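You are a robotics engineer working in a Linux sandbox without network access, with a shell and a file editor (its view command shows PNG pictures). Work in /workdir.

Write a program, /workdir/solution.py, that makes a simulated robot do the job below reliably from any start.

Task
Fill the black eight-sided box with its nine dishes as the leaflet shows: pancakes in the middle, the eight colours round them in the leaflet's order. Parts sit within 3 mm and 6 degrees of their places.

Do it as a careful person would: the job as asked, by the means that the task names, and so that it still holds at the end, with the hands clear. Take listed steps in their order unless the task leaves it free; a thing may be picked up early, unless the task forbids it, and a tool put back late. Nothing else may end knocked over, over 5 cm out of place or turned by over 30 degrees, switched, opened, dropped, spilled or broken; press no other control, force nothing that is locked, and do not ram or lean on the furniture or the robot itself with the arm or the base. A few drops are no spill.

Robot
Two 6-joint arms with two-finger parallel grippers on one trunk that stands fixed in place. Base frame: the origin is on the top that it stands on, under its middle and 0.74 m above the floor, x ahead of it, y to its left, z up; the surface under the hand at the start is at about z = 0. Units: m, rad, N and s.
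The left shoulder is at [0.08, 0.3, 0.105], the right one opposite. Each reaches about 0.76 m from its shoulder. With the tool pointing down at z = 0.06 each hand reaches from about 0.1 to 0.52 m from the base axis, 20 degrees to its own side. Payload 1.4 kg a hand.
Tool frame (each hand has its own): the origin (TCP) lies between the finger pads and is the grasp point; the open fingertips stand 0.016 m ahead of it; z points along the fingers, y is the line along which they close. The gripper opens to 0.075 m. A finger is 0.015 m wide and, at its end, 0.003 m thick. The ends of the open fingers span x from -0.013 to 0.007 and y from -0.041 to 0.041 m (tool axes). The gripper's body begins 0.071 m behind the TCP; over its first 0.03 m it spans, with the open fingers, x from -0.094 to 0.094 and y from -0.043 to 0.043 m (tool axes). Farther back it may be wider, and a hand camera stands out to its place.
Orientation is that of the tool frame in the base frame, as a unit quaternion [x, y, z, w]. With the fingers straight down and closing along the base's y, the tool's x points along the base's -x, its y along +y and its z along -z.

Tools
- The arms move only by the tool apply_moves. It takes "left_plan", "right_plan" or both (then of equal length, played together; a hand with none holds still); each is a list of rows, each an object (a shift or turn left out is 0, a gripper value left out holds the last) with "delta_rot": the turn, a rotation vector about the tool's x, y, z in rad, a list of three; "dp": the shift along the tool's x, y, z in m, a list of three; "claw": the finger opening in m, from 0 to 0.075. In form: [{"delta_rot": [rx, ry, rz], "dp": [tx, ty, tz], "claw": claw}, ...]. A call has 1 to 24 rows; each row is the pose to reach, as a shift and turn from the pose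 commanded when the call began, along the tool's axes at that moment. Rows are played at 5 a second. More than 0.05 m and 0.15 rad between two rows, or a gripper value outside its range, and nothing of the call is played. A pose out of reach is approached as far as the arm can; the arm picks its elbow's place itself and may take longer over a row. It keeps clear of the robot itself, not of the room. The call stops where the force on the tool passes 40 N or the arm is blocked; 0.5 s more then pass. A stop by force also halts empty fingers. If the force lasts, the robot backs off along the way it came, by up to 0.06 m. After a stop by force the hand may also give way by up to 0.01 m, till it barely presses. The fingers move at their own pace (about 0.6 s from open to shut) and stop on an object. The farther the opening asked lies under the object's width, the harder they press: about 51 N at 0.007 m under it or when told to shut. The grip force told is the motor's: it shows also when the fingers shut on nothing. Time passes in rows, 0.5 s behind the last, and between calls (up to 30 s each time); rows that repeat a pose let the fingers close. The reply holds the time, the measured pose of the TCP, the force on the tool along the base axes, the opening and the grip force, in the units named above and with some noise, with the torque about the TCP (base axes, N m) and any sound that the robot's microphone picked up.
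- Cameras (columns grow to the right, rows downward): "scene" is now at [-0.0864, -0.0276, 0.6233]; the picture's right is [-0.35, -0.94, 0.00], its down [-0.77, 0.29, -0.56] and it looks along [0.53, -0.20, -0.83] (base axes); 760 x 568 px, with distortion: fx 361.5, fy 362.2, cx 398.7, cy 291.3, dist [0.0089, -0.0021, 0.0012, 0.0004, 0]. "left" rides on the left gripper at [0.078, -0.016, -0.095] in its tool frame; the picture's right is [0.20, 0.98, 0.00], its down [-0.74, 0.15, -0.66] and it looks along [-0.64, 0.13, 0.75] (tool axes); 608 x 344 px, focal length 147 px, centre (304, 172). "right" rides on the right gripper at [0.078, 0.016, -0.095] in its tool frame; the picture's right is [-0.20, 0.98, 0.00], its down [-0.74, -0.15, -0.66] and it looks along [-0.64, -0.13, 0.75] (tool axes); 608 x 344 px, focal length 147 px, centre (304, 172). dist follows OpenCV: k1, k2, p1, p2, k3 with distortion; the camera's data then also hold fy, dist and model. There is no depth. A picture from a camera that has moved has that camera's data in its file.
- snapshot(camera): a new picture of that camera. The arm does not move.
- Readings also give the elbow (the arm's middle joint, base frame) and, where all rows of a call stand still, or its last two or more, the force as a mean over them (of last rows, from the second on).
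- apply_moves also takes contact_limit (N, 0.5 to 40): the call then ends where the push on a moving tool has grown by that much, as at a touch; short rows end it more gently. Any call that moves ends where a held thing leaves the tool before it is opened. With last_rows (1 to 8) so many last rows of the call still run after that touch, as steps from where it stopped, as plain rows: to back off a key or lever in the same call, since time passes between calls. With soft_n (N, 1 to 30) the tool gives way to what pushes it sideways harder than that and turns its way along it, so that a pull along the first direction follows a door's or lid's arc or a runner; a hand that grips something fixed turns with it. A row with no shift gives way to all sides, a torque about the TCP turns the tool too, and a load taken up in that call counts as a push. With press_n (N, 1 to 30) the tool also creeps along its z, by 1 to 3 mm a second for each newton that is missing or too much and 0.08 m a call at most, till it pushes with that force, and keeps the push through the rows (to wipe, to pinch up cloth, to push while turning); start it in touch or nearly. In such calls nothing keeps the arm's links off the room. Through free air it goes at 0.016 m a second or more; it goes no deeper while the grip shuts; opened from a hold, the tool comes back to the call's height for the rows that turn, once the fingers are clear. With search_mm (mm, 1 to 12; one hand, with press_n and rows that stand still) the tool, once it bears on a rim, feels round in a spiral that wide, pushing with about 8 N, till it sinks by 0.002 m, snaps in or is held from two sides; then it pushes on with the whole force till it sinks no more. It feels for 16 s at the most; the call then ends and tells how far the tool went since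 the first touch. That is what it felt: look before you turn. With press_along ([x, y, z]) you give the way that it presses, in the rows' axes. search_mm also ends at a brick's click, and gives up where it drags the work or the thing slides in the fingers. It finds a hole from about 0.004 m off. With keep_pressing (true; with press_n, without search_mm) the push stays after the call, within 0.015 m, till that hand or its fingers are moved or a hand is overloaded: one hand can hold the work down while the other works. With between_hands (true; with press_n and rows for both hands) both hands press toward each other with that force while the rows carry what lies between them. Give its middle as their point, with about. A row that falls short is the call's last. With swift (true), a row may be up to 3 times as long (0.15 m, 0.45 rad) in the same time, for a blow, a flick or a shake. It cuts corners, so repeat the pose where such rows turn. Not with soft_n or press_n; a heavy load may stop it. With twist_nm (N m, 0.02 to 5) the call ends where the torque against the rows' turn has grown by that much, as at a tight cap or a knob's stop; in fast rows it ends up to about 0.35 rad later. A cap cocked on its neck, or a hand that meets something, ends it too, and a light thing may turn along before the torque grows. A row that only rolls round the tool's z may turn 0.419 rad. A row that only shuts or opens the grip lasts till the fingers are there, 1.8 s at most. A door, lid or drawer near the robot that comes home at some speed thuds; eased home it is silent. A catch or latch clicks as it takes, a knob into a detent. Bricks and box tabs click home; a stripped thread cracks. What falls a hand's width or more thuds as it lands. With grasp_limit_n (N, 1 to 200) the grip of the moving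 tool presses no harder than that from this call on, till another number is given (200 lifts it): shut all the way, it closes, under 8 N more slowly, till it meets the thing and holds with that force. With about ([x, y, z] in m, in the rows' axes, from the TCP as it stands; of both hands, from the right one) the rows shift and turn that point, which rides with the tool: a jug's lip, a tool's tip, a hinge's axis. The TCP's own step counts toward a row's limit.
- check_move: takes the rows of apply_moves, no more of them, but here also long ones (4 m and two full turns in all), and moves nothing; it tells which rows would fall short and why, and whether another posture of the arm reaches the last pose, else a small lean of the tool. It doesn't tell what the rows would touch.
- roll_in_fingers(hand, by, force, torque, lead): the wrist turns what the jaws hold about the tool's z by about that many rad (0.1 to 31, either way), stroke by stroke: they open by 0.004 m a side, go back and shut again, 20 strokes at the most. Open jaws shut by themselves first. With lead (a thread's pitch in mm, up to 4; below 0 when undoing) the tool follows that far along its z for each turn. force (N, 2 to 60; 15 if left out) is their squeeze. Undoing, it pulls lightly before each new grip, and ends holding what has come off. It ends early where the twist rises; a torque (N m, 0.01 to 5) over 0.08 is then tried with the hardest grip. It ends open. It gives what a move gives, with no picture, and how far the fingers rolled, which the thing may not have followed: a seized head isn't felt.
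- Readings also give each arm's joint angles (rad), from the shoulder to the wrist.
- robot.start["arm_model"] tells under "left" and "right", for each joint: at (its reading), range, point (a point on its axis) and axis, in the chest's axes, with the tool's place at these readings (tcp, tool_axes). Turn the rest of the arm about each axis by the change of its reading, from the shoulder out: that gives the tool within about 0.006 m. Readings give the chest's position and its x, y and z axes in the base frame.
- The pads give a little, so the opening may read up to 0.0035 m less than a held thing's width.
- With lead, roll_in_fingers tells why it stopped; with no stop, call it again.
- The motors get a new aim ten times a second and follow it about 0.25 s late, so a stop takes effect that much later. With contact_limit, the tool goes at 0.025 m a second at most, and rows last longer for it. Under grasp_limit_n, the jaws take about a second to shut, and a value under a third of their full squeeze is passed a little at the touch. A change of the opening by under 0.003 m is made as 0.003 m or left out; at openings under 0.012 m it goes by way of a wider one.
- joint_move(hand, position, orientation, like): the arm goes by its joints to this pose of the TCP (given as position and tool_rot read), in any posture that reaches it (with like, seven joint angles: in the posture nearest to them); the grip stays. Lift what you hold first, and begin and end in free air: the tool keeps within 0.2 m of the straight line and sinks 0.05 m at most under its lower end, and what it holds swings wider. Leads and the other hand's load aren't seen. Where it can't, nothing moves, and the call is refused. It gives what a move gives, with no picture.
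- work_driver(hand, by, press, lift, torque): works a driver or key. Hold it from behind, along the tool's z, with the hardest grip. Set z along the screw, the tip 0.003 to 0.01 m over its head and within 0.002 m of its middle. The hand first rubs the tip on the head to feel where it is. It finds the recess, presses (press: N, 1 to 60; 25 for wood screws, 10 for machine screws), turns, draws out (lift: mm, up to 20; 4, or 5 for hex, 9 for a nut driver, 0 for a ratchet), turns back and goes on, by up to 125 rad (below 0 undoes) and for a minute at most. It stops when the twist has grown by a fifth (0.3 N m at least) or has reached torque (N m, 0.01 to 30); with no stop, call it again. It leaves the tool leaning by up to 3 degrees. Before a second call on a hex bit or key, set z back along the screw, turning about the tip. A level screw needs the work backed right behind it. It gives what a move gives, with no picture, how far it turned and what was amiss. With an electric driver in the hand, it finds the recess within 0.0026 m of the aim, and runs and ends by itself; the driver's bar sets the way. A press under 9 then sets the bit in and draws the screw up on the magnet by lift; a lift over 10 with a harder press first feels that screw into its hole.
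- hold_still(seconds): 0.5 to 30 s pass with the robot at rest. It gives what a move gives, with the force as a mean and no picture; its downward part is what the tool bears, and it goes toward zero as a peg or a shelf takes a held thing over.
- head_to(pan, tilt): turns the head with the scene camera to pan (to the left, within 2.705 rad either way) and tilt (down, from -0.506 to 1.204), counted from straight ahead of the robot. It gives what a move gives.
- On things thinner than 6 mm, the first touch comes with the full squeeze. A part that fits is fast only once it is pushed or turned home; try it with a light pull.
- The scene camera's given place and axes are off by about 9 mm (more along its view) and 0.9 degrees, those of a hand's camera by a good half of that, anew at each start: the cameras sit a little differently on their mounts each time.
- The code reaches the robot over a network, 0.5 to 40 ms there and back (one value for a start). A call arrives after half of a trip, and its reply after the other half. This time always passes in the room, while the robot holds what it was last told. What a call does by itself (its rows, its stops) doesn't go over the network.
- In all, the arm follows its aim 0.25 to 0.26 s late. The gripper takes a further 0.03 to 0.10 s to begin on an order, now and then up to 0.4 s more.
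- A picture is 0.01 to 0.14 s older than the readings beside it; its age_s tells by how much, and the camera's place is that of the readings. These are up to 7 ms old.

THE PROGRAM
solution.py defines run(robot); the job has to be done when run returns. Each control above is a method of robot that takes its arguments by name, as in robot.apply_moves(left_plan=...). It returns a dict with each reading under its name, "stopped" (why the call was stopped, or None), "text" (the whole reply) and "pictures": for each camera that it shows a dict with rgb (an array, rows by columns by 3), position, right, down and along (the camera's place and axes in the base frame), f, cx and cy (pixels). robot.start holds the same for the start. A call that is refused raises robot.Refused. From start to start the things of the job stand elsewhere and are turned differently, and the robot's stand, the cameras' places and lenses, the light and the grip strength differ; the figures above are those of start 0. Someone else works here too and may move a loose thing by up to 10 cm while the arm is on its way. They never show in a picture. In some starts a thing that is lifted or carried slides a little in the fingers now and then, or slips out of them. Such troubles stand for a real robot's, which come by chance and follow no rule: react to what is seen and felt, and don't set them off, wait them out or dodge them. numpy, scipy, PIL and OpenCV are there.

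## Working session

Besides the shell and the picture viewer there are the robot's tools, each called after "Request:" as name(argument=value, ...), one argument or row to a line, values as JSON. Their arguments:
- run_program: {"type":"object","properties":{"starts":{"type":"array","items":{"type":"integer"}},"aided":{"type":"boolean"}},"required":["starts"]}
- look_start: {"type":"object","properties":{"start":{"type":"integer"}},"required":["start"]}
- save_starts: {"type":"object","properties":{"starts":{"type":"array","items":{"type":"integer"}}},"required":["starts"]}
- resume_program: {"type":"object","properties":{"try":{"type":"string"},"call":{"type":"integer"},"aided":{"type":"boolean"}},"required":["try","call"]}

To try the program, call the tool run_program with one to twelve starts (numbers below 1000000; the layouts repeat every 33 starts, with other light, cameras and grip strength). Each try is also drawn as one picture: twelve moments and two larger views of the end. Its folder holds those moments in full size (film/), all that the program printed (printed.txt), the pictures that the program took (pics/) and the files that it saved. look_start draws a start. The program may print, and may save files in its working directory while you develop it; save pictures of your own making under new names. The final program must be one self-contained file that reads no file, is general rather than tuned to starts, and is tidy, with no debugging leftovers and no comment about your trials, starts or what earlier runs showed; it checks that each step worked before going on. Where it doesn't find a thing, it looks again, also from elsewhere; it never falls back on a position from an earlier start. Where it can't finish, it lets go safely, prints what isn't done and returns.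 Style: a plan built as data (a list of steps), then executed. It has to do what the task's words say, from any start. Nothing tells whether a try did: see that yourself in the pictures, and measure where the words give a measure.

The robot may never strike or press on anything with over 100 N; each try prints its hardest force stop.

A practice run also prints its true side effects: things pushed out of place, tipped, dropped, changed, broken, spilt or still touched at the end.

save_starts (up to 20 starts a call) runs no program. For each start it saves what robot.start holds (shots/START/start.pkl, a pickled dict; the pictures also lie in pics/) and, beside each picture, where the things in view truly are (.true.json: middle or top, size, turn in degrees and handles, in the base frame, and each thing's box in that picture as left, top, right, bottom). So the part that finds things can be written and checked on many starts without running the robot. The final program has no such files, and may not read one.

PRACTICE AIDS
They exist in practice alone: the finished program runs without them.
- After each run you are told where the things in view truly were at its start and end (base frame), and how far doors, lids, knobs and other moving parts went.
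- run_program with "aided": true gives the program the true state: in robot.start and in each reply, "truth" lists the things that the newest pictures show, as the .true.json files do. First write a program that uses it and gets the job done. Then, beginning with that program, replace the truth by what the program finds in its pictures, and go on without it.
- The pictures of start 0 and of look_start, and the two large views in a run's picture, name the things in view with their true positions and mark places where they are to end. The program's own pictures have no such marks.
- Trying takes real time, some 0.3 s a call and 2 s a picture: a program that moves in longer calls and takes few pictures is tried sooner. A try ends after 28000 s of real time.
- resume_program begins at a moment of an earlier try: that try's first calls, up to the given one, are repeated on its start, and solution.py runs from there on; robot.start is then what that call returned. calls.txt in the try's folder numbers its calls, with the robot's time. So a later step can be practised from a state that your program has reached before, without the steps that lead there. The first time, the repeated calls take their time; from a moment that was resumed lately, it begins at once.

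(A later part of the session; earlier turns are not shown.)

```bash
cd /workdir && ls . src tmp runs && wc -l src/* && cat build.sh && cat src/a_base.py
```

```text
.:
__pycache__
arm0.py
build.sh
edge.py
exp1.py
kin.py
pics
runs
shots
solution.py
src
start0
tmp

runs:
002_start1
004_start0
005_start2
005_start6
006_start0
007_start0
007_start1
007_start3
008_start0
008_start1
008_start13
008_start21
008_start3
008_start8

src:
a_base.py
b_vision.py
c_world.py
d_arm.py
e_job.py
z_debug.py

tmp:
R.pkl
a.png
b.png
ba.pkl
boxfit.pkl
col1.pkl
col2.pkl
cols.pkl
fp.npy
held.py
held1.pkl
leaf.py
lib.py
meas.py
mkbench.py
mkcol.py
moves.py
new.py
o.txt
o0
o0.txt
o1
o1.txt
show.py
src_v1
t1.py
t10.py
t11.py
t12.py
t13.py
t14.py
t15.py
t16.py
t17.py
t18.py
t19.py
t2.py
t20.py
t21.py
t22.py
t23.py
t24.py
t25.py
t26.py
t27.py
t28.py
t3.py
t4.py
t5.py
t6.py
t7.py
t8.py
t9.py
verdict.py
zoom.py
  253 src/a_base.py
  279 src/b_vision.py
  294 src/c_world.py
  144 src/d_arm.py
  411 src/e_job.py
  100 src/z_debug.py
 1481 total
#!/bin/sh
cd /workdir
if [ "$1" = final ]; then cat src/[a-y]_*.py > solution.py; else cat src/[a-z]_*.py > solution.py; fi
python3 -m py_compile solution.py && wc -l solution.py
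"""Fill the eight-sided lacquer box with its nine dishes, as the leaflet shows.

The box, the dishes and the fingers are matched to the pictures as edge models. A Kalman
filter keeps their poses together with the errors of the arms and the cameras. Each dish is held by
its top between two parallel walls and steered into its cell by the hand's camera.
"""
import itertools
from collections import namedtuple
from functools import lru_cache, reduce

import cv2
import numpy as np
from scipy.optimize import linear_sum_assignment
from scipy.spatial import ConvexHull, cKDTree
from scipy.spatial.transform import Rotation
from scipy.special import ndtr

# The leaflet's view from above, clockwise from the far side.
RING = ('carrot', 'cucumber', 'beef', 'egg yolk', 'red cabbage', 'radish', 'red pepper', 'black mushroom')
DISHES = RING + ('pancake',)
HANDS = ('left', 'right')

# Each food's log colour (red, green, blue) against that of its dish's rim.
FOOD_COLOURS = {
    'carrot': (0.08, -0.45, -1.02), 'cucumber': (-0.43, -0.23, -0.73), 'beef': (-0.46, -0.85, -1.05),
    'egg yolk': (0.21, 0.01, -1.30), 'red cabbage': (-0.63, -1.08, -0.46), 'radish': (0.27, 0.22, 0.25),
    'red pepper': (-0.12, -1.20, -1.23), 'black mushroom': (-1.15, -1.22, -1.18), 'pancake': (0.04, -0.07, -0.19),
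}

# Sizes in m.
BOX_OUTER, BOX_INNER, BOX_HUB, BOX_TOP, BOX_FLOOR = 0.095, 0.0872, 0.0294, 0.0283, 0.0097
WEDGE_LENGTH, WEDGE_WIDTH, WEDGE_TOP = 0.0553, 0.0681, 0.0328
CUP_APOTHEM, CUP_TOP = 0.028, 0.0467
DISH_WALL, DISH_FOOT = 0.0033, 0.003
TRAY_FLOOR, CELL_RADIUS = 0.005, 0.0581
FINGERTIP = np.array([0.002, 0.0, 0.016])
OPEN, HOLDING, SHUT = 0.075, 0.054, 0.04
GRIP_DEPTH, CARRY_HEIGHT = 0.011, 0.061


class Trouble(Exception):
    """A step did not work."""


# ---------------------------------------------------------------- poses

def skew(v):
    return np.array([[0, -v[2], v[1]], [v[2], 0, -v[0]], [-v[1], v[0], 0]], float)


def turn(v):
    angle, K = np.linalg.norm(v) + 1e-12, skew(v)
    return np.eye(3) + np.sin(angle) / angle * K + (1 - np.cos(angle)) / angle ** 2 * K @ K


def pose(R=np.eye(3), p=(0, 0, 0)):
    T = np.eye(4)
    T[:3, :3], T[:3, 3] = R, p
    return T


def flat(x=0.0, y=0.0, z=0.0, yaw=0.0):
    return pose(turn([0, 0, yaw]), [x, y, z])


def inv(T):
    return pose(T[:3, :3].T, -T[:3, :3].T @ T[:3, 3])


def at(T, points):
    return np.asarray(points) @ T[:3, :3].T + T[:3, 3]


def nudge(v):
    return pose(turn(v[3:]), v[:3])


def twist(T):
    return np.r_[T[:3, 3], Rotation.from_matrix(T[:3, :3]).as_rotvec()]


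def adjoint(T):
    R = T[:3, :3]
    A = np.zeros((6, 6))
    A[:3, :3], A[:3, 3:], A[3:, 3:] = R, skew(T[:3, 3]) @ R, R
    return A


def raised(T, by):
    return flat(z=by) @ T


def yaw_of(T):
    return np.arctan2(T[1, 0], T[0, 0])


def lean_of(T):
    return np.arccos(np.clip(T[2, 2], -1, 1))


def wrap(angle, period=2 * np.pi):
    return (angle + period / 2) % period - period / 2


def spread(shift, lean, yaw=None, height=None):
    """Six sizes of a pose error, from mm and degrees."""
    yaw, height = lean if yaw is None else yaw, shift if height is None else height
    return np.r_[np.array([shift, shift, height]) / 1000, np.radians([lean, lean, yaw])]


# ---------------------------------------------------------------- models

class Shape:
    """Edges cut into short pieces, and convex solids that hide what lies behind them.

    An edge's gain tells how much it counts in a fit; those of gain 1 must be found for it to hold.
    The rim holds points that are all of one colour.
    """

    def __init__(self, edges, solids, outline=None, top=0.0, period=2 * np.pi, piece=0.004, rim=np.zeros((0, 3))):
        ends, gain = [], []
        for a, b, g in edges:
            points = np.linspace(a, b, max(1, round(np.linalg.norm(np.subtract(b, a)) / piece)) + 1)
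            ends += list(zip(points[:-1], points[1:]))
            gain += [g] * (len(points) - 1)
        self.ends, self.gain = np.array(ends), np.array(gain, float)
        planes = [np.unique(ConvexHull(s).equations.round(7), axis=0) for s in solids]
        self.planes = np.array([np.resize(p, (max(map(len, planes)), 4)) for p in planes])
        corners = np.vstack(solids)
        self.middle = (corners.min(0) + corners.max(0)) / 2
        self.radius = np.linalg.norm(corners - self.middle, axis=1).max()
        self.outline, self.top, self.period, self.rim = outline, top, period, rim

    def hides(self, T, points):
        """Which points lie behind this shape at the pose T, all in the camera's frame."""
        middle = at(T, self.middle)
        along = points @ middle / np.linalg.norm(points, axis=1)
        near = np.nonzero(middle @ middle - along ** 2 < self.radius ** 2)[0]
        normals = self.planes[..., :3].transpose(1, 0, 2)
        start = (normals @ inv(T)[:3, 3] + self.planes[..., 3].T + 1e-4)[..., None]
        rate = normals @ (points[near] @ T[:3, :3]).T + 1e-12
        enter = np.where(rate < 0, -start / rate, 0).max(0)
        leave = np.where(rate > 0, -start / rate, 1).min(0)
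        hidden = np.zeros(len(points), bool)
        hidden[near] = (enter < np.minimum(leave, 1)).any(0)
        return hidden


def octagon(apothem):
    angles = np.radians(22.5 + 45 * np.arange(8))
    return apothem / np.cos(np.pi / 8) * np.c_[np.cos(angles), np.sin(angles)]


def wedge(inset=0.0):
    """A side dish's outline; x points to its long wall."""
    x, slope = WEDGE_LENGTH / 2 - inset, np.tan(np.pi / 8)
    wide = WEDGE_WIDTH / 2 - inset * (slope + 1 / np.cos(np.pi / 8))
    slim = wide - 2 * x * slope
    return np.array([[x, -wide], [x, wide], [-x, slim], [-x, -slim]])


def oblong(length, width):
    return np.array([[1, -1], [1, 1], [-1, 1], [-1, -1]]) * [length / 2, width / 2]


def level(outline, z):
    return np.c_[outline, np.full(len(outline), z)]


def prism(outline, low, high):
    return np.vstack([level(outline, low), level(outline, high)])


def loop(outline, z, gain):
    corners = level(outline, z)
    return [(a, b, gain) for a, b in zip(corners, np.roll(corners, -1, 0))]


def vessel(outer, inner, foot, floor, top):
    sides = zip(outer, np.roll(outer, -1, 0), np.roll(inner, -1, 0), inner)
    return [prism(np.array(side), foot, top) for side in sides] + [prism(outer, foot, floor)]


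def dish_shape(outer, inner, food, top, period):
    edges = loop(outer, top, 1) + loop(inner, top, 1) + loop(outer, DISH_FOOT, 0.9) + loop(inner, food, 0)
    edges += [(a, b, 0.5) for a, b in zip(level(outer, DISH_FOOT), level(outer, top))]
    rim = [np.linspace(a, b, round(np.linalg.norm(b - a) / 0.003), False) for a, b, _ in loop((outer + inner) / 2, top, 0)]
    return Shape(edges, vessel(outer, inner, DISH_FOOT, food, top), outer, top, period, rim=np.vstack(rim))


def box_shape():
    outer, inner, rib = octagon(BOX_OUTER), octagon(BOX_INNER), BOX_FLOOR + 0.0004
    edges = loop(outer, BOX_TOP, 1) + loop(outer, 0, 0.7) + loop(inner, BOX_TOP, 0.4) + loop(inner, BOX_FLOOR, 0.2)
    for side in (-0.00075, 0.00075):
        edges += loop(octagon(BOX_HUB + side), rib, 0.15)
        for a, b in zip(octagon(BOX_HUB), inner):
            aside = side * np.array([-a[1], a[0]]) / np.linalg.norm(a)
            edges.append((np.r_[a + aside, rib], np.r_[b + aside, rib], 0.15))
    return Shape(edges, vessel(outer, inner, 0, BOX_FLOOR, BOX_TOP), outer, BOX_TOP, np.pi / 4, 0.005)


@lru_cache(maxsize=None)
def hand_shape(width):
    """Both fingers at this opening, and the gripper's body, in the tool's frame."""
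    corners = dict(tip=(7.0, 0, 16), toe=(-3.4, 0, 16), far=(-20.4, 0.8, -0.5), farther=(-51.5, 2.6, -37),
                   root=(8.2, 3.5, -60.9), nail=(7.0, 2.9, 16), knee=(7.3, 7.6, -11), heel=(7.5, 25.1, -53.1),
                   waist=(7.4, 1.3, -11), flank=(-29.4, 1.4, -11), toe_back=(-3.4, 2, 16), flank_back=(-29.4, 3.4, -11),
                   root_back=(7.6, 25.1, -60.9), rear=(-65, 3.5, -60.9), rear_back=(-65, 12, -60.9))
    lines = ('tip toe', 'toe far', 'far farther', 'tip root', 'tip nail', 'nail knee', 'knee heel')
    parts = ('tip toe far nail knee waist flank toe_back flank_back',
             'knee waist flank flank_back farther heel root root_back rear rear_back')
    edges, solids = [], [prism(oblong(0.1, 0.15) - [0.042, 0], -0.2, -0.061)]
    for side in (1, -1):
        place = {name: (np.array(p) / 1000 + [0, width / 2, 0]) * [1, side, 1] for name, p in corners.items()}
        edges += [(place[a], place[b], 0.5 if b == 'root' else 1) for a, b in map(str.split, lines)]
        solids += [np.array([place[name] for name in part.split()]) for part in parts]
    return Shape(edges, solids, piece=0.003)


def arm_shape(joints):
    """Blocks round an arm's links, from the places of its joints."""
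    cube = prism(oblong(0.085, 0.085), -0.0425, 0.0425)
    return Shape([(joints[0], joints[0] + 0.001, 0)], [np.vstack([a + cube, b + cube]) for a, b in zip(joints, joints[1:])])


BOX = box_shape()
WEDGE = dish_shape(wedge(), wedge(DISH_WALL), 0.024, WEDGE_TOP, 2 * np.pi)
CUP = dish_shape(octagon(CUP_APOTHEM), octagon(CUP_APOTHEM - DISH_WALL), 0.035, CUP_TOP, np.pi / 4)
SHAPES = {'box': BOX, 'pancake': CUP, **dict.fromkeys(RING, WEDGE)}


def normals_of(outline):
    run = np.roll(outline, -1, 0) - outline
    return run @ [[0, -1], [1, 0]] / (np.linalg.norm(run, axis=1)[:, None] + 1e-12)


def outside(outline, points):
    """How far points lie outside a convex outline; below zero inside it."""
    normals = normals_of(outline)
    return (points @ normals.T - (normals * outline).sum(1)).max(-1)


def footprint(outline, T, z=0.0):
    return at(T, level(outline, z))[:, :2]


def gap(a, b, shifts=np.zeros(2)):
    """The room between two convex outlines, for each shift of the first; below zero where they overlap."""
    normals = np.vstack([normals_of(a), normals_of(b)])
    first, second, moved = a @ normals.T, b @ normals.T, shifts @ normals.T
    return np.maximum(second.min(0) - first.max(0) - moved, first.min(0) - second.max(0) + moved).max(-1)
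```

```bash
cd /workdir && cat src/b_vision.py
```

```text
# ---------------------------------------------------------------- pictures

class View:
    """One picture and its lens."""

    def __init__(self, picture):
        self.rgb = cv2.GaussianBlur(np.asarray(picture['rgb'], np.float32), (0, 0), 0.5)
        self.focal = np.array([picture['f'], picture.get('fy', picture['f'])])
        self.centre = np.array([picture['cx'], picture['cy']]) - 0.5
        self.dist = np.array(picture.get('dist', np.zeros(5)), float)
        axes = np.array([picture['right'], picture['down'], picture['along']]).T
        self.told = pose(Rotation.from_matrix(axes).as_matrix(), picture['position'])
        grey = self.rgb.mean(-1)
        sharp, soft = (np.hypot(*np.gradient(g)) for g in (grey, cv2.GaussianBlur(grey, (0, 0), 1.5)))
        crest = sharp >= np.minimum(cv2.dilate(sharp, np.ones((1, 3))), cv2.dilate(sharp, np.ones((3, 1))))
        crest &= soft > np.percentile(soft, 96)
        self.blur = 1.42 / np.sqrt(np.clip(np.median(sharp[crest] / soft[crest]), 1.65, 2.35) ** 2 - 1)

    def project(self, points):
        x, y = np.moveaxis(points[..., :2] / np.maximum(points[..., 2:], 1e-3), -1, 0)
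        k1, k2, p1, p2, k3 = self.dist
        r = np.minimum(x * x + y * y, 4)
        scale = 1 + r * (k1 + r * (k2 + r * k3))
        u = x * scale + 2 * p1 * x * y + p2 * (r + 2 * x * x)
        v = y * scale + 2 * p2 * x * y + p1 * (r + 2 * y * y)
        return np.stack([u, v], -1) * self.focal + self.centre

    def shows(self, points):
        uv = self.project(points)
        return ((uv > 4) & (uv < np.array(self.rgb.shape[1::-1]) - 5)).all(-1) & (points[..., 2] > 0.03)

    def visible(self, points, bodies):
        points = points[self.shows(points)]
        for shape, T in bodies:
            points = points[~shape.hides(T, points)] if len(points) else points
        return points

    def colours(self, uv):
        where = uv.reshape(len(uv), -1, 2).astype(np.float32)
        rgb = cv2.remap(self.rgb, where, None, cv2.INTER_LINEAR, borderMode=cv2.BORDER_REPLICATE)
        return rgb.reshape(uv.shape[:-1] + (3,))


class Edges:
    """The visible edge pieces of the first of some bodies (shape, pose in the camera's frame).

    A short cut across a piece is explained as blurred steps of unknown height, one for each model
    edge that it meets. So thin rims and close neighbours do not pull an edge aside.
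    """
    STEP, HALF = 0.75, 6

    def __init__(self, view, bodies):
        self.view, self.pose = view, bodies[0][1]
        self.rim = view.project(view.visible(at(self.pose, bodies[0][0].rim), bodies))
        ends = np.vstack([at(T, shape.ends) for shape, T in bodies])
        gain = np.zeros(len(ends))
        gain[:len(bodies[0][0].gain)] = bodies[0][0].gain
        points = ends.mean(1)
        uv = view.project(points)
        own = uv[gain > 0]
        keep = np.nonzero(view.shows(points) & ((uv > own.min(0) - 9) & (uv < own.max(0) + 9)).all(1))[0]
        for shape, T in bodies:
            keep = keep[~shape.hides(T, points[keep])]
        uv, gain = view.project(ends[keep]), gain[keep]
        middle, run = uv.mean(1), uv[:, 1] - uv[:, 0]
        size = np.linalg.norm(run, axis=1) + 1e-9
        tangent = run / size[:, None]
        used = (gain > 0) & (size > 0.7)
        self.points, self.gain, self.size = points[keep][used], gain[used], size[used]
        self.length = self.size[self.gain == 1].sum()
        if used.sum() < 28:
            self.length = 0.0
            return
        self.middle, self.normal = middle[used], tangent[used] @ [[0, 1], [-1, 0]]
        self.taps = run[used][:, None] * np.array([-0.33, 0, 0.33])[:, None]

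        near = cKDTree(middle).query(self.middle, k=28)[1]
        offsets = uv[near] - self.middle[:, None, None]
        a, b = ((offsets * axis[:, None, None]).sum(-1) for axis in (tangent[used], self.normal))
        meets = a[..., 0] * a[..., 1] < 0
        where = b[..., 0] + (b[..., 1] - b[..., 0]) * a[..., 0] / np.where(meets, a[..., 0] - a[..., 1], 1)
        where = np.where(meets & (np.abs(where) < 6), where, 99)
        first = np.argsort(np.abs(where), axis=1)[:, :5]
        near, where = np.take_along_axis(near, first, 1), np.take_along_axis(where, first, 1)
        slant = np.maximum(np.abs((tangent[near] * tangent[used][:, None]).sum(-1)), 0.3)
        x = (self.across()[:, None] - where[:, None]) * slant[:, None] / view.blur
        self.steps = self.window(ndtr(x))
        moving = (gain[near] > 0) & (slant > 0.9)
        self.slopes = self.window(np.exp(-x * x / 2) / (np.sqrt(2 * np.pi) * view.blur) * moving[:, None])
        back = self.steps.transpose(0, 2, 1)
        inverse = np.linalg.inv(back @ self.steps + 0.01 * np.eye(5))
        self.heights, self.apart = inverse @ back, 1 / inverse[:, 0, 0]
        self.weight = self.gain * np.minimum(self.size / 4, 1)

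    def window(self, cuts):
        """Cuts without their mean, fading towards their ends."""
        fade = np.exp(-(self.across() / PAR['fade']) ** 2)[:, None]
        return (cuts - (cuts * fade).sum(-2, keepdims=True) / fade.sum()) * np.sqrt(fade)

    def across(self, extra=0):
        return self.STEP * np.arange(-self.HALF - extra, self.HALF + extra + 1)

    def cuts(self, extra=0):
        line = self.across(extra)[:, None, None] * self.normal[:, None, None]
        return self.view.colours(self.middle[:, None, None] + self.taps[:, None] + line).mean(2)

    def rates(self):
        """Pixels across each piece per shift and turn of the body, in the body's axes."""
        P, n = self.points, self.normal * self.view.focal
        push = np.c_[n, -(n * P[:, :2]).sum(1) / P[:, 2]] / P[:, 2:] @ self.pose[:3, :3]
        return np.c_[push, np.cross(at(inv(self.pose), P), push)]

    def matches(self, reach):
        """How clearly each piece shows a step of its own, from 0 to 1, when it is slid across its edge."""
        y = np.lib.stride_tricks.sliding_window_view(self.cuts(int(reach / self.STEP)), 2 * self.HALF + 1, axis=1)
        y = self.window(y.transpose(0, 3, 1, 2).reshape(len(y), y.shape[-1], -1))
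        height = self.heights @ y
        own, rest = self.apart[:, None] * height[:, 0] ** 2, ((y - self.steps @ height) ** 2).sum(1)
        own, rest = (power.reshape(len(y), -1, 3).sum(-1) for power in (own, rest))
        return own / (own + PAR['A'] + PAR['B'] * rest)

    def patchiness(self):
        """How far the rim is from being of one colour."""
        if len(self.rim) < 8:
            return 0.0
        light = np.log(self.view.colours(self.rim) + 15)
        light -= np.median(light, axis=0)
        return np.minimum(np.linalg.norm(light - PAR['lum'] * light.mean(-1, keepdims=True), axis=-1), 0.6).mean()

    def modes(self, root, tries, off=np.zeros(6)):
        """Distinct steps of the pose that lay the pieces on edges, the best first.

        The pose may be off by root times a vector of about unit size. Many such vectors are drawn,
        and each is moved on by pulling every piece to the clearest match near it.
        """
        A = self.rates() @ root
        match = self.matches(min(30.0, 3 * np.sqrt((A * A).sum(1).max()) + 1.6))
        pieces, places = np.arange(len(A)), np.arange(match.shape[1])
        pairs = (A[:, :, None] * A[:, None]).reshape(len(A), -1)
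        z = np.random.default_rng(0).standard_normal((tries, 6)) * np.linspace(0, 1, tries)[:, None] ** 0.3

        def index():
            return np.clip(np.round(z @ A.T / self.STEP).astype(int) + len(places) // 2, 0, len(places) - 1)

        for reach in (4, 2.5, 1.5) if tries > 1 else (2, 1.2):
            near = np.clip(places[:, None] + np.arange(-5, 6), 0, len(places) - 1)
            pull = match[:, near] * np.exp(-(self.STEP * (near - places[:, None]) / reach) ** 2)
            aims = self.STEP * (near[places, pull.argmax(-1)] - len(places) // 2)
            pull = pull.max(-1) * self.weight[:, None]
            for _ in range(3):
                aim, weight = aims[pieces, index()], pull[pieces, index()]
                z = np.linalg.solve((weight @ pairs).reshape(-1, 6, 6) + np.eye(6), ((weight * aim) @ A - off)[..., None])[..., 0]
        score = np.average(match[pieces, index()], 1, self.weight) - PAR['pen'] * ((z + off) ** 2).sum(1)
        while score.max() > 0:
            best = z[score.argmax()]
            yield root @ best
            score[np.abs((z - best) @ A.T).max(1) < 1.5] = 0

    def fine(self):
        """Shifts to a fraction of a pixel, and their weights."""
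        y = self.window(self.cuts())
        height = self.heights @ y
        rest = y - self.steps @ height
        change = -self.slopes @ height
        change -= self.steps @ (self.heights @ change)
        power = (change * change).sum((1, 2)) + 1e-6
        shifts = np.clip((change * rest).sum((1, 2)) / power, -1.5, 1.5)
        noise = 4 + ((rest - change * shifts[:, None, None]) ** 2).sum(2).mean(1)
        return shifts, 0.25 * self.weight / (0.15 ** 2 + 2 * noise / power)

    def quality(self):
        return np.average(self.matches(0)[:, 0], weights=self.weight) - PAR['patch'] * self.patchiness()


PAR = dict(fade=5.0, A=200, B=2, lum=0.8, pen=0.003, patch=0.5)
Fit = namedtuple('Fit', 'pose rest information quality length')


def fit(view, shape, guess, doubt, others=(), riders=(), tries=1):
    """Fit a shape's pose in the camera's frame within the doubt (a covariance) about the guess."""
    def beside(other, T):
        a, b = at(guess, shape.middle), at(T, other.middle)
        da, db = np.linalg.norm(a), np.linalg.norm(b)
        widths = np.arcsin(np.minimum([shape.radius / da, other.radius / db], 1)).sum()
        return np.arccos(np.clip(a @ b / da / db, -1, 1)) < widths + 0.05

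    def edges_at(T):
        return Edges(view, [(shape, T)] + others + [(s, T @ own) for s, own in riders])

    def refined(T):
        for stage in range(4):
            edges, off = edges_at(T), twist(inv(guess) @ T)
            if edges.length < 25:
                return Fit(T, None, None, 0.0, 0.0)
            if stage == 0:
                T = T @ nudge(next(edges.modes(root, 1, np.linalg.solve(root, off)), np.zeros(6)))
                continue
            J, (shifts, weights), step = edges.rates(), edges.fine(), np.zeros(6)
            for _ in range(5):
                trusted = weights / (1 + ((shifts - J @ step) / 0.4) ** 2)
                information, pull = (J.T * trusted) @ J, J.T @ (trusted * shifts)
                step = np.linalg.solve(information + prior, pull - prior @ off)
            T = T @ nudge(step)
        information += np.diag(spread(100, 60) ** -2.0)
        quality = edges.quality() - PAR['pen'] * off @ prior @ off
        return Fit(T, np.linalg.solve(information, pull) - step, information, quality, edges.length)

    others, prior, root = [body for body in others if beside(*body)], np.linalg.inv(doubt), np.linalg.cholesky(doubt)
    edges = edges_at(guess)
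    steps = itertools.islice(edges.modes(root, 200), tries) if edges.length >= 25 else ()
    return max((refined(guess @ nudge(step)) for step in steps), key=lambda found: found.quality,
               default=Fit(guess, None, None, 0.0, 0.0))


def sightings(view, camera, shape):
    """Places on the table where a picture, redrawn as from above, has edges like this shape's rim."""
    is_dish = shape in (WEDGE, CUP)
    cell, z = (0.002, TRAY_FLOOR) if is_dish else (0.004, 0.0)
    x, y = np.meshgrid(np.arange(0.02, 0.62, cell), np.arange(-0.78, 0.4, cell), indexing='ij')
    points = at(inv(camera), np.stack([x, y, np.full_like(x, z + shape.top * (1 if is_dish else 0.5))], -1))
    shown = view.shows(points) & (np.linalg.norm(points, axis=-1) < 0.0032 * view.focal[0])
    light = np.log(view.colours(view.project(points)) + 12)
    if is_dish:
        gx, gy = np.gradient(light, axis=(0, 1))
        moments = np.dstack([m.sum(-1) * shown for m in (gx * gx - gy * gy, 2 * gx * gy, gx * gx + gy * gy)])
        straight, diagonal, power = cv2.split(cv2.GaussianBlur(moments, (0, 0), 0.6))
        features = [straight / (power + 0.005), diagonal / (power + 0.005)]
    else:
        green = light[..., 1]
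        features = [shown * g for g in np.gradient(5 * np.clip(green - np.percentile(green[shown], 65), -0.9, -0.3))]
    size = int(shape.radius / cell) + 4
    grid = cell * np.moveaxis(np.mgrid[-size:size + 1, -size:size + 1], 0, -1)
    best, yaws = np.zeros(x.shape), np.zeros(x.shape)
    for yaw in np.arange(0, shape.period, 0.13 if is_dish else 0.05):
        distance = outside(footprint(shape.outline, flat(yaw=yaw)), grid) / cell
        nx, ny = np.gradient(distance)
        band = np.exp(-((distance + 0.8 * is_dish) / 1.5) ** 2)
        kernels = (band * (nx * nx - ny * ny), band * 2 * nx * ny) if is_dish else (band * nx, band * ny)
        score = sum(cv2.filter2D(f, -1, k / band.sum()) for f, k in zip(features, kernels))
        yaws[score > best] = yaw
        best = np.maximum(best, score)
    places = []
    while len(places) < (16 if shape is WEDGE else 3) and best.max() > 0.12:
        i = np.unravel_index(best.argmax(), best.shape)
        places.append(flat(x[i], y[i], z, yaws[i]))
        best[np.hypot(x - x[i], y - y[i]) < 0.3 * shape.radius] = 0
    return places


def lookalikes(shape, T):
    """The poses at which a shape has nearly the same outline: a wedge is almost a triangle."""
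    angles = np.radians([0, 112.5, -112.5] if shape is WEDGE else [0])
    return [T @ flat(0.0045, yaw=angle) @ flat(-0.0045) for angle in angles]


def food_colour(view, shape, T, others):
    """The log colour of a dish's food against that of its rim, or None where too little of it shows."""
    grid = np.mgrid[-0.03:0.03:0.002, -0.03:0.03:0.002].reshape(2, -1).T
    food = level(grid[outside(shape.outline, grid) < -0.007], shape.top - 0.008)
    colours = []
    for points in (food, shape.rim):
        shown = view.visible(at(T, points), [(shape, T), *others])
        if len(shown) < 0.5 * len(points):
            return None
        colours.append(np.log(np.median(view.colours(view.project(shown)), axis=0) + 8))
    return colours[0] - colours[1]


def food_in(view, shape, T, others):
    """The name of the dish at this pose in the camera's frame: None if hidden, '' if it is like none."""
    colour = food_colour(view, shape, T, others)
    if colour is None:
        return None
    misses = {name: colour - known for name, known in FOOD_COLOURS.items()}
    misses = {name: np.linalg.norm(miss - 0.65 * miss.mean()) for name, miss in misses.items()}
    name = min(misses, key=misses.get)
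    return name if misses[name] < 0.45 else ''
```

```bash
cd /workdir && cat src/c_world.py
```

```text
# ---------------------------------------------------------------- what is where

class Chain:
    """An arm's joints as the robot reckons them."""
    JOINTS = [0, 1, 3, 4, 5, 6]

    def __init__(self, start, hand):
        model = start['arm_model'][hand]
        chest = pose(np.transpose(start['chest axes']), start['chest position'])
        self.zero, self.limits, points, axes = (np.array(model[k])[self.JOINTS] for k in ('at', 'range', 'point', 'axis'))
        self.points, self.axes = at(chest, points), axes @ chest[:3, :3].T / np.linalg.norm(axes, axis=1)[:, None]
        self.screws = np.c_[np.cross(self.points, self.axes), self.axes]
        self.tool = chest @ pose(Rotation.from_matrix(np.transpose(model['tool_axes'])).as_matrix(), model['tcp'])

    def forward(self, q):
        """The tool's pose, and its shift and turn per joint angle in its own axes."""
        T, screws = np.eye(4), []
        for point, axis, screw, angle in zip(self.points, self.axes, self.screws, q - self.zero):
            screws.append(adjoint(T) @ screw)
            R = turn(axis * angle)
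            T = T @ pose(R, point - R @ point)
        T = T @ self.tool
        return T, adjoint(inv(T)) @ np.transpose(screws)

    def skeleton(self, q):
        """The places of the joints from the base to the wrist, and of the tool."""
        T, places = np.eye(4), []
        for point, axis, angle in zip(self.points, self.axes, q - self.zero):
            places.append(at(T, point))
            T = T @ pose(turn(axis * angle), point - turn(axis * angle) @ point)
        return places[:4] + [at(T, self.tool[:3, 3])]

    def inverse(self, T, q):
        """The joint angles near q that give this pose, or None."""
        for _ in range(12):
            reached, J = self.forward(q)
            error = twist(inv(reached) @ T)
            if np.abs(error).max() < 1e-5:
                return q
            step = np.linalg.solve(J.T @ J + 1e-7 * np.eye(6), J.T @ error)
            q = q + step * min(1, 0.6 / np.abs(step).max())
        return None

    def polar(self, T):
        """A place's bearing and distance from the arm's upright axis."""
        x, y = T[:2, 3] - self.points[0, :2]
        return np.arctan2(y, x), np.hypot(x, y)


class Estimate(namedtuple('Estimate', 'pose rates')):
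    """A pose, and its shift and turn in its own axes per unknown of the filter."""

    def then(self, other):
        return Estimate(self.pose @ other.pose, adjoint(inv(other.pose)) @ self.rates + other.rates)

    def inverse(self):
        return Estimate(inv(self.pose), -adjoint(self.pose) @ self.rates)


class World:
    """A Kalman filter over the things' poses and the errors of the arms and the cameras.

    A thing's pose is kept in the frame of what carries it: the table, the box or a hand.
    """
    ARM_ERRORS = {'base': spread(10, 0.9), 'wrist': spread(2, 0.6), 'play': spread(0.8, 0.25),
                  'mount': spread(3.5, 0.35, height=5.5), 'offsets': np.array([10, 30, 30, 60, 40, 50]) / 1000}
    FOUND, SURE, CLEAR = 0.44, 0.55, 0.72

    def __init__(self, start):
        names = ['scene'] + list(SHAPES) + [(hand, part) for hand in HANDS for part in self.ARM_ERRORS]
        self.rows = {name: slice(6 * i, 6 * i + 6) for i, name in enumerate(names)}
        self.cov = np.zeros((6 * len(names), 6 * len(names)))
        self.value, self.carrier, self.lost, self.vacated = {}, {}, set(SHAPES), []
        self.chain = {hand: Chain(start, hand) for hand in HANDS}
        self.joints = {hand: self.chain[hand].zero for hand in HANDS}
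        self.width = {hand: start[hand + '_width'] for hand in HANDS}
        self.mount = {hand: inv(self.chain[hand].tool) @ View(start['pictures'][hand]).told for hand in HANDS}
        self.reset('scene', View(start['pictures']['scene']).told, spread(7, 0.8, height=12))
        for hand, (part, sizes) in itertools.product(HANDS, self.ARM_ERRORS.items()):
            self.reset((hand, part), {'mount': self.mount[hand], 'offsets': np.zeros(6)}.get(part, np.eye(4)), sizes)

    def reset(self, name, value, sizes):
        self.value[name] = value
        self.cov[self.rows[name]] = self.cov[:, self.rows[name]] = 0
        self.loosen(name, sizes)

    def loosen(self, name, sizes):
        self.cov[self.rows[name], self.rows[name]] += np.diag(sizes ** 2)

    def put(self, name, carrier, T, sizes):
        self.carrier[name] = carrier
        self.lost.discard(name)
        self.reset(name, T, sizes)

    def lose(self, *names):
        """Forget where things are, and what stands in them."""
        self.lost |= {*names, *(rider for rider, carrier in self.carrier.items() if carrier in names)}

    def moved(self, hand, q):
        """Take new joint readings. The arm's play is drawn anew as far as it has gone."""
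        way = np.abs(q - self.joints[hand]).max()
        self.joints[hand] = q
        if way > 0.002:
            keep, play = 0.93 * np.exp(-way / 0.4), (hand, 'play')
            self.value[play] = nudge(keep * twist(self.value[play]))
            self.cov[self.rows[play]] *= keep
            self.cov[:, self.rows[play]] *= keep
            self.loosen(play, np.sqrt(1 - keep ** 2) * self.ARM_ERRORS['play'])
            self.loosen((hand, 'offsets'), np.full(6, 0.001 * np.sqrt(way)))

    def unknown(self, name):
        T, J = self.value[name], np.eye(6)
        if name[1] == 'offsets':
            T, J = self.chain[name[0]].forward(self.joints[name[0]] + T)
        rates = np.zeros((6, len(self.cov)))
        rates[:, self.rows[name]] = J
        return Estimate(T, rates)

    def estimate(self, name):
        """Where a thing or a hand's tool is, in the table's frame."""
        if name == 'table':
            return Estimate(np.eye(4), np.zeros((6, len(self.cov))))
        if name in HANDS:
            return reduce(Estimate.then, (self.unknown((name, part)) for part in ('base', 'offsets', 'wrist', 'play')))
        return self.estimate(self.carrier[name]).then(self.unknown(name))

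    def camera(self, name):
        return self.unknown(name) if name == 'scene' else self.estimate(name).then(self.unknown((name, 'mount')))

    def seen_from(self, camera, name):
        return self.camera(camera).inverse().then(self.estimate(name))

    def where(self, name):
        return self.estimate(name).pose

    def known(self, names=SHAPES):
        return [name for name in names if name not in self.lost]

    def outline(self, name):
        return footprint(SHAPES[name].outline, self.where(name), SHAPES[name].top)

    @staticmethod
    def floor(name):
        """The errors of a fit that come from the model and not from the picture's grain."""
        return spread(0.2, 0.4, 0.2) if name in DISHES else spread(0.15, 0.12)

    def upsets(self, name):
        """The covariances of what may have befallen a thing, from slight to gross."""
        if name not in SHAPES:
            return []
        if self.carrier[name] in HANDS:
            jaws = adjoint(inv(self.value[name]) @ flat(*FINGERTIP))
            slide = jaws @ np.diag(np.r_[0.004, 0, 0.005, 0, 0.16, 0] ** 2) @ jaws.T
            return [0.1 * slide, slide + np.diag(spread(0.3, 0.3) ** 2)]
        sizes = (spread(3, 0, 4, 0), spread(6, 8)) if name in DISHES else (spread(2, 0, 1, 0), spread(7, 0, 4, 0))
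        return [np.diag(size ** 2) for size in sizes]

    def measure(self, camera, name, found):
        """Take in a fit. A thing that is not where it was is taken as upset."""
        noise = np.linalg.inv(found.information) + np.diag(self.floor(name) ** 2)
        guess, J = self.seen_from(camera, name)
        miss, doubt = twist(inv(guess) @ found.pose) + found.rest, J @ self.cov @ J.T + noise
        if name in SHAPES:
            fitting = (upset for upset in [0] + self.upsets(name) if miss @ np.linalg.solve(doubt + upset, miss) < 30)
            self.cov[self.rows[name], self.rows[name]] += next(fitting, np.diag(spread(15, 20) ** 2))
        before, step = dict(self.value), np.zeros(len(self.cov))
        for _ in range(3):
            guess, J = self.seen_from(camera, name)
            gain = np.linalg.solve(J @ self.cov @ J.T + noise, J @ self.cov).T
            step = gain @ (twist(inv(guess) @ found.pose) + found.rest + J @ step)
            for key, value in before.items():
                change = step[self.rows[key]]
                self.value[key] = value + change if value.ndim == 1 else value @ nudge(change)
        keep = np.eye(len(self.cov)) - gain @ J
        self.cov = keep @ self.cov @ keep.T + gain @ noise @ gain.T

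    def bodies(self, camera):
        """The shapes before a camera, each with its pose in the camera's frame."""
        back = inv(self.camera(camera).pose)
        bodies = {name: (SHAPES[name], back @ self.where(name)) for name in self.known()}
        if camera in HANDS:
            bodies[camera] = hand_shape(round(self.width[camera], 4)), back @ self.where(camera)
        else:
            bodies.update({hand: (arm_shape(self.chain[hand].skeleton(self.joints[hand])), back) for hand in HANDS})
        return bodies

    def track(self, view, camera, name, insist=False):
        """Fit a thing, or the camera's own fingers, near where it should be. Tells if it is there."""
        others = self.bodies(camera)
        shape, guess = others.pop(name)
        riders = [n for n in others if self.carrier.get(n) == name]
        riders = [(others.pop(n)[0], self.value[n]) for n in riders]
        others, J = list(others.values()), self.seen_from(camera, name).rates
        doubt = 2 * J @ self.cov @ J.T + np.diag(spread(0.5, 0.5) ** 2)
        vague = np.trace(doubt[:3, :3]) > 0.006 ** 2
        found = fit(view, shape, guess, doubt, others, riders, 3 if vague else 1)
        for upset in self.upsets(name) if insist else ():
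            if found.quality < self.CLEAR or self.carrier[name] in HANDS:
                wide = fit(view, shape, guess, doubt + upset, others, riders, 3)
                if wide.quality > max(found.quality + 0.08, self.SURE - 0.05):
                    found = wide
        if found.quality < (self.SURE if vague else self.FOUND):
            return False
        if vague and name in DISHES and food_in(view, shape, found.pose, others) not in (name, None):
            return False
        self.measure(camera, name, found)
        return True

    def observe(self, view, camera, wanted=(), most=4):
        """Follow the wanted things and the largest others in a picture. Tells which were seen.

        A thing that should be in plain view of a hand's camera and is not there counts as lost.
        """
        if camera in HANDS:
            self.moved(camera, self.chain[camera].inverse(view.told @ inv(self.mount[camera]), self.joints[camera]))
        bodies, share, size = self.bodies(camera), {}, {}
        for name in self.known():
            shape, T = bodies[name]
            points = at(T, shape.ends[shape.gain == 1].mean(1))
            others = [body for n, body in bodies.items() if n != name]
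            share[name] = len(view.visible(points, others)) / len(points)
            size[name] = share[name] * view.focal[0] * shape.radius / np.linalg.norm(points, axis=1).mean()
        names = [n for n in size if size[n] > 13 and share[n] > 0.25]
        names.sort(key=size.get, reverse=True)
        names = [n for i, n in enumerate(names) if i < most or n in wanted]
        seen = {name for name in names if self.track(view, camera, name, name in wanted)}
        for name in names:
            plain = camera in HANDS and share[name] > (0.85 if name in DISHES else 0.6) and size[name] > 22
            if plain and name not in seen and self.carrier[name] == 'table':
                if name not in wanted and self.track(view, camera, name, True):
                    seen.add(name)
                else:
                    self.lose(name)
        return seen

    def confirms(self, view, camera, name):
        """Whether a close picture shows this very dish, turned as it is taken to be."""
        others = self.bodies(camera)
        shape, guess = others.pop(name)
        doubt = np.diag(spread(2, 1, 4, 1) ** 2)
        fits = [fit(view, shape, T, doubt, list(others.values()), tries=2) for T in lookalikes(shape, guess)]
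        food = food_in(view, shape, guess, others.values())
        if food in DISHES and food != name:
            self.lose(food)
        return food in (name, None) and np.argmax([found.quality for found in fits]) == 0

    def in_box(self, T):
        return 'box' not in self.lost and outside(self.outline('box'), T[:2, 3]) < 0

    def on_tray(self, name):
        T = self.where(name)
        return self.carrier[name] == 'table' and abs(T[2, 3] - TRAY_FLOOR) < 0.002 and lean_of(T) < 0.03

    def tray_floors(self):
        """On each side of the box, the outline of the level ground on which dishes stand or have stood."""
        outlines = self.vacated + [self.outline(name) for name in self.known(DISHES) if self.on_tray(name)]
        sides = [[o for o in outlines if side * (o[0, 1] - self.where('box')[1, 3]) > 0] for side in (1, -1)]
        return [points[ConvexHull(points).vertices] for points in (np.vstack(side) for side in sides if side)]

    def stand(self, name, T, sizes):
        """Take a thing as standing level at about this pose."""
        carrier, height = ('table', 0.0) if name == 'box' else ('box', BOX_FLOOR) if self.in_box(T) else ('table', TRAY_FLOOR)
        T = inv(self.where(carrier)) @ T
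        self.put(name, carrier, flat(T[0, 3], T[1, 3], height, yaw_of(T)), sizes)

    def search(self, view, camera):
        """Look for the lost things all over a picture: first the box, then the dishes."""
        for shapes, sizes in (([BOX], spread(7, 1, 4, 6)), ([CUP, WEDGE], spread(4, 1, 5, 6))):
            C, others = self.camera(camera).pose, list(self.bodies(camera).values())
            fits = [(shape, fit(view, shape, inv(C) @ guess, np.diag(sizes ** 2), others, tries=2))
                    for shape in shapes if any(SHAPES[name] is shape for name in self.lost)
                    for T in sightings(view, C, shape) if not self.taken(shape, T)
                    for guess in lookalikes(shape, T)]
            for shape, found in sorted(fits, key=lambda pair: -pair[1].quality):
                T = self.camera(camera).pose @ found.pose
                if found.quality < self.SURE or self.taken(shape, T):
                    continue
                if shape is not BOX and found.length < 0.75 * Edges(view, [(shape, found.pose)]).length:
                    continue
                name = 'box' if shape is BOX else food_in(view, shape, found.pose, self.bodies(camera).values())
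                if name in self.lost and SHAPES[name] is shape:
                    strayed = name != 'box' and name in self.value
                    self.stand(name, T, spread(30, 2, 20, 4) if strayed else spread(30, 0.25, 20, 0.4))
                    self.measure(camera, name, found)
            if 'box' in self.lost:
                break

    def taken(self, shape, T):
        """Whether a known thing of its kind already stands where this shape would be."""
        kind = self.known(['box'] if shape is BOX else DISHES)
        own = footprint(shape.outline, T, shape.top)
        return any(gap(own, self.outline(name)) < -0.3 * shape.radius for name in kind if self.carrier[name] not in HANDS)
```

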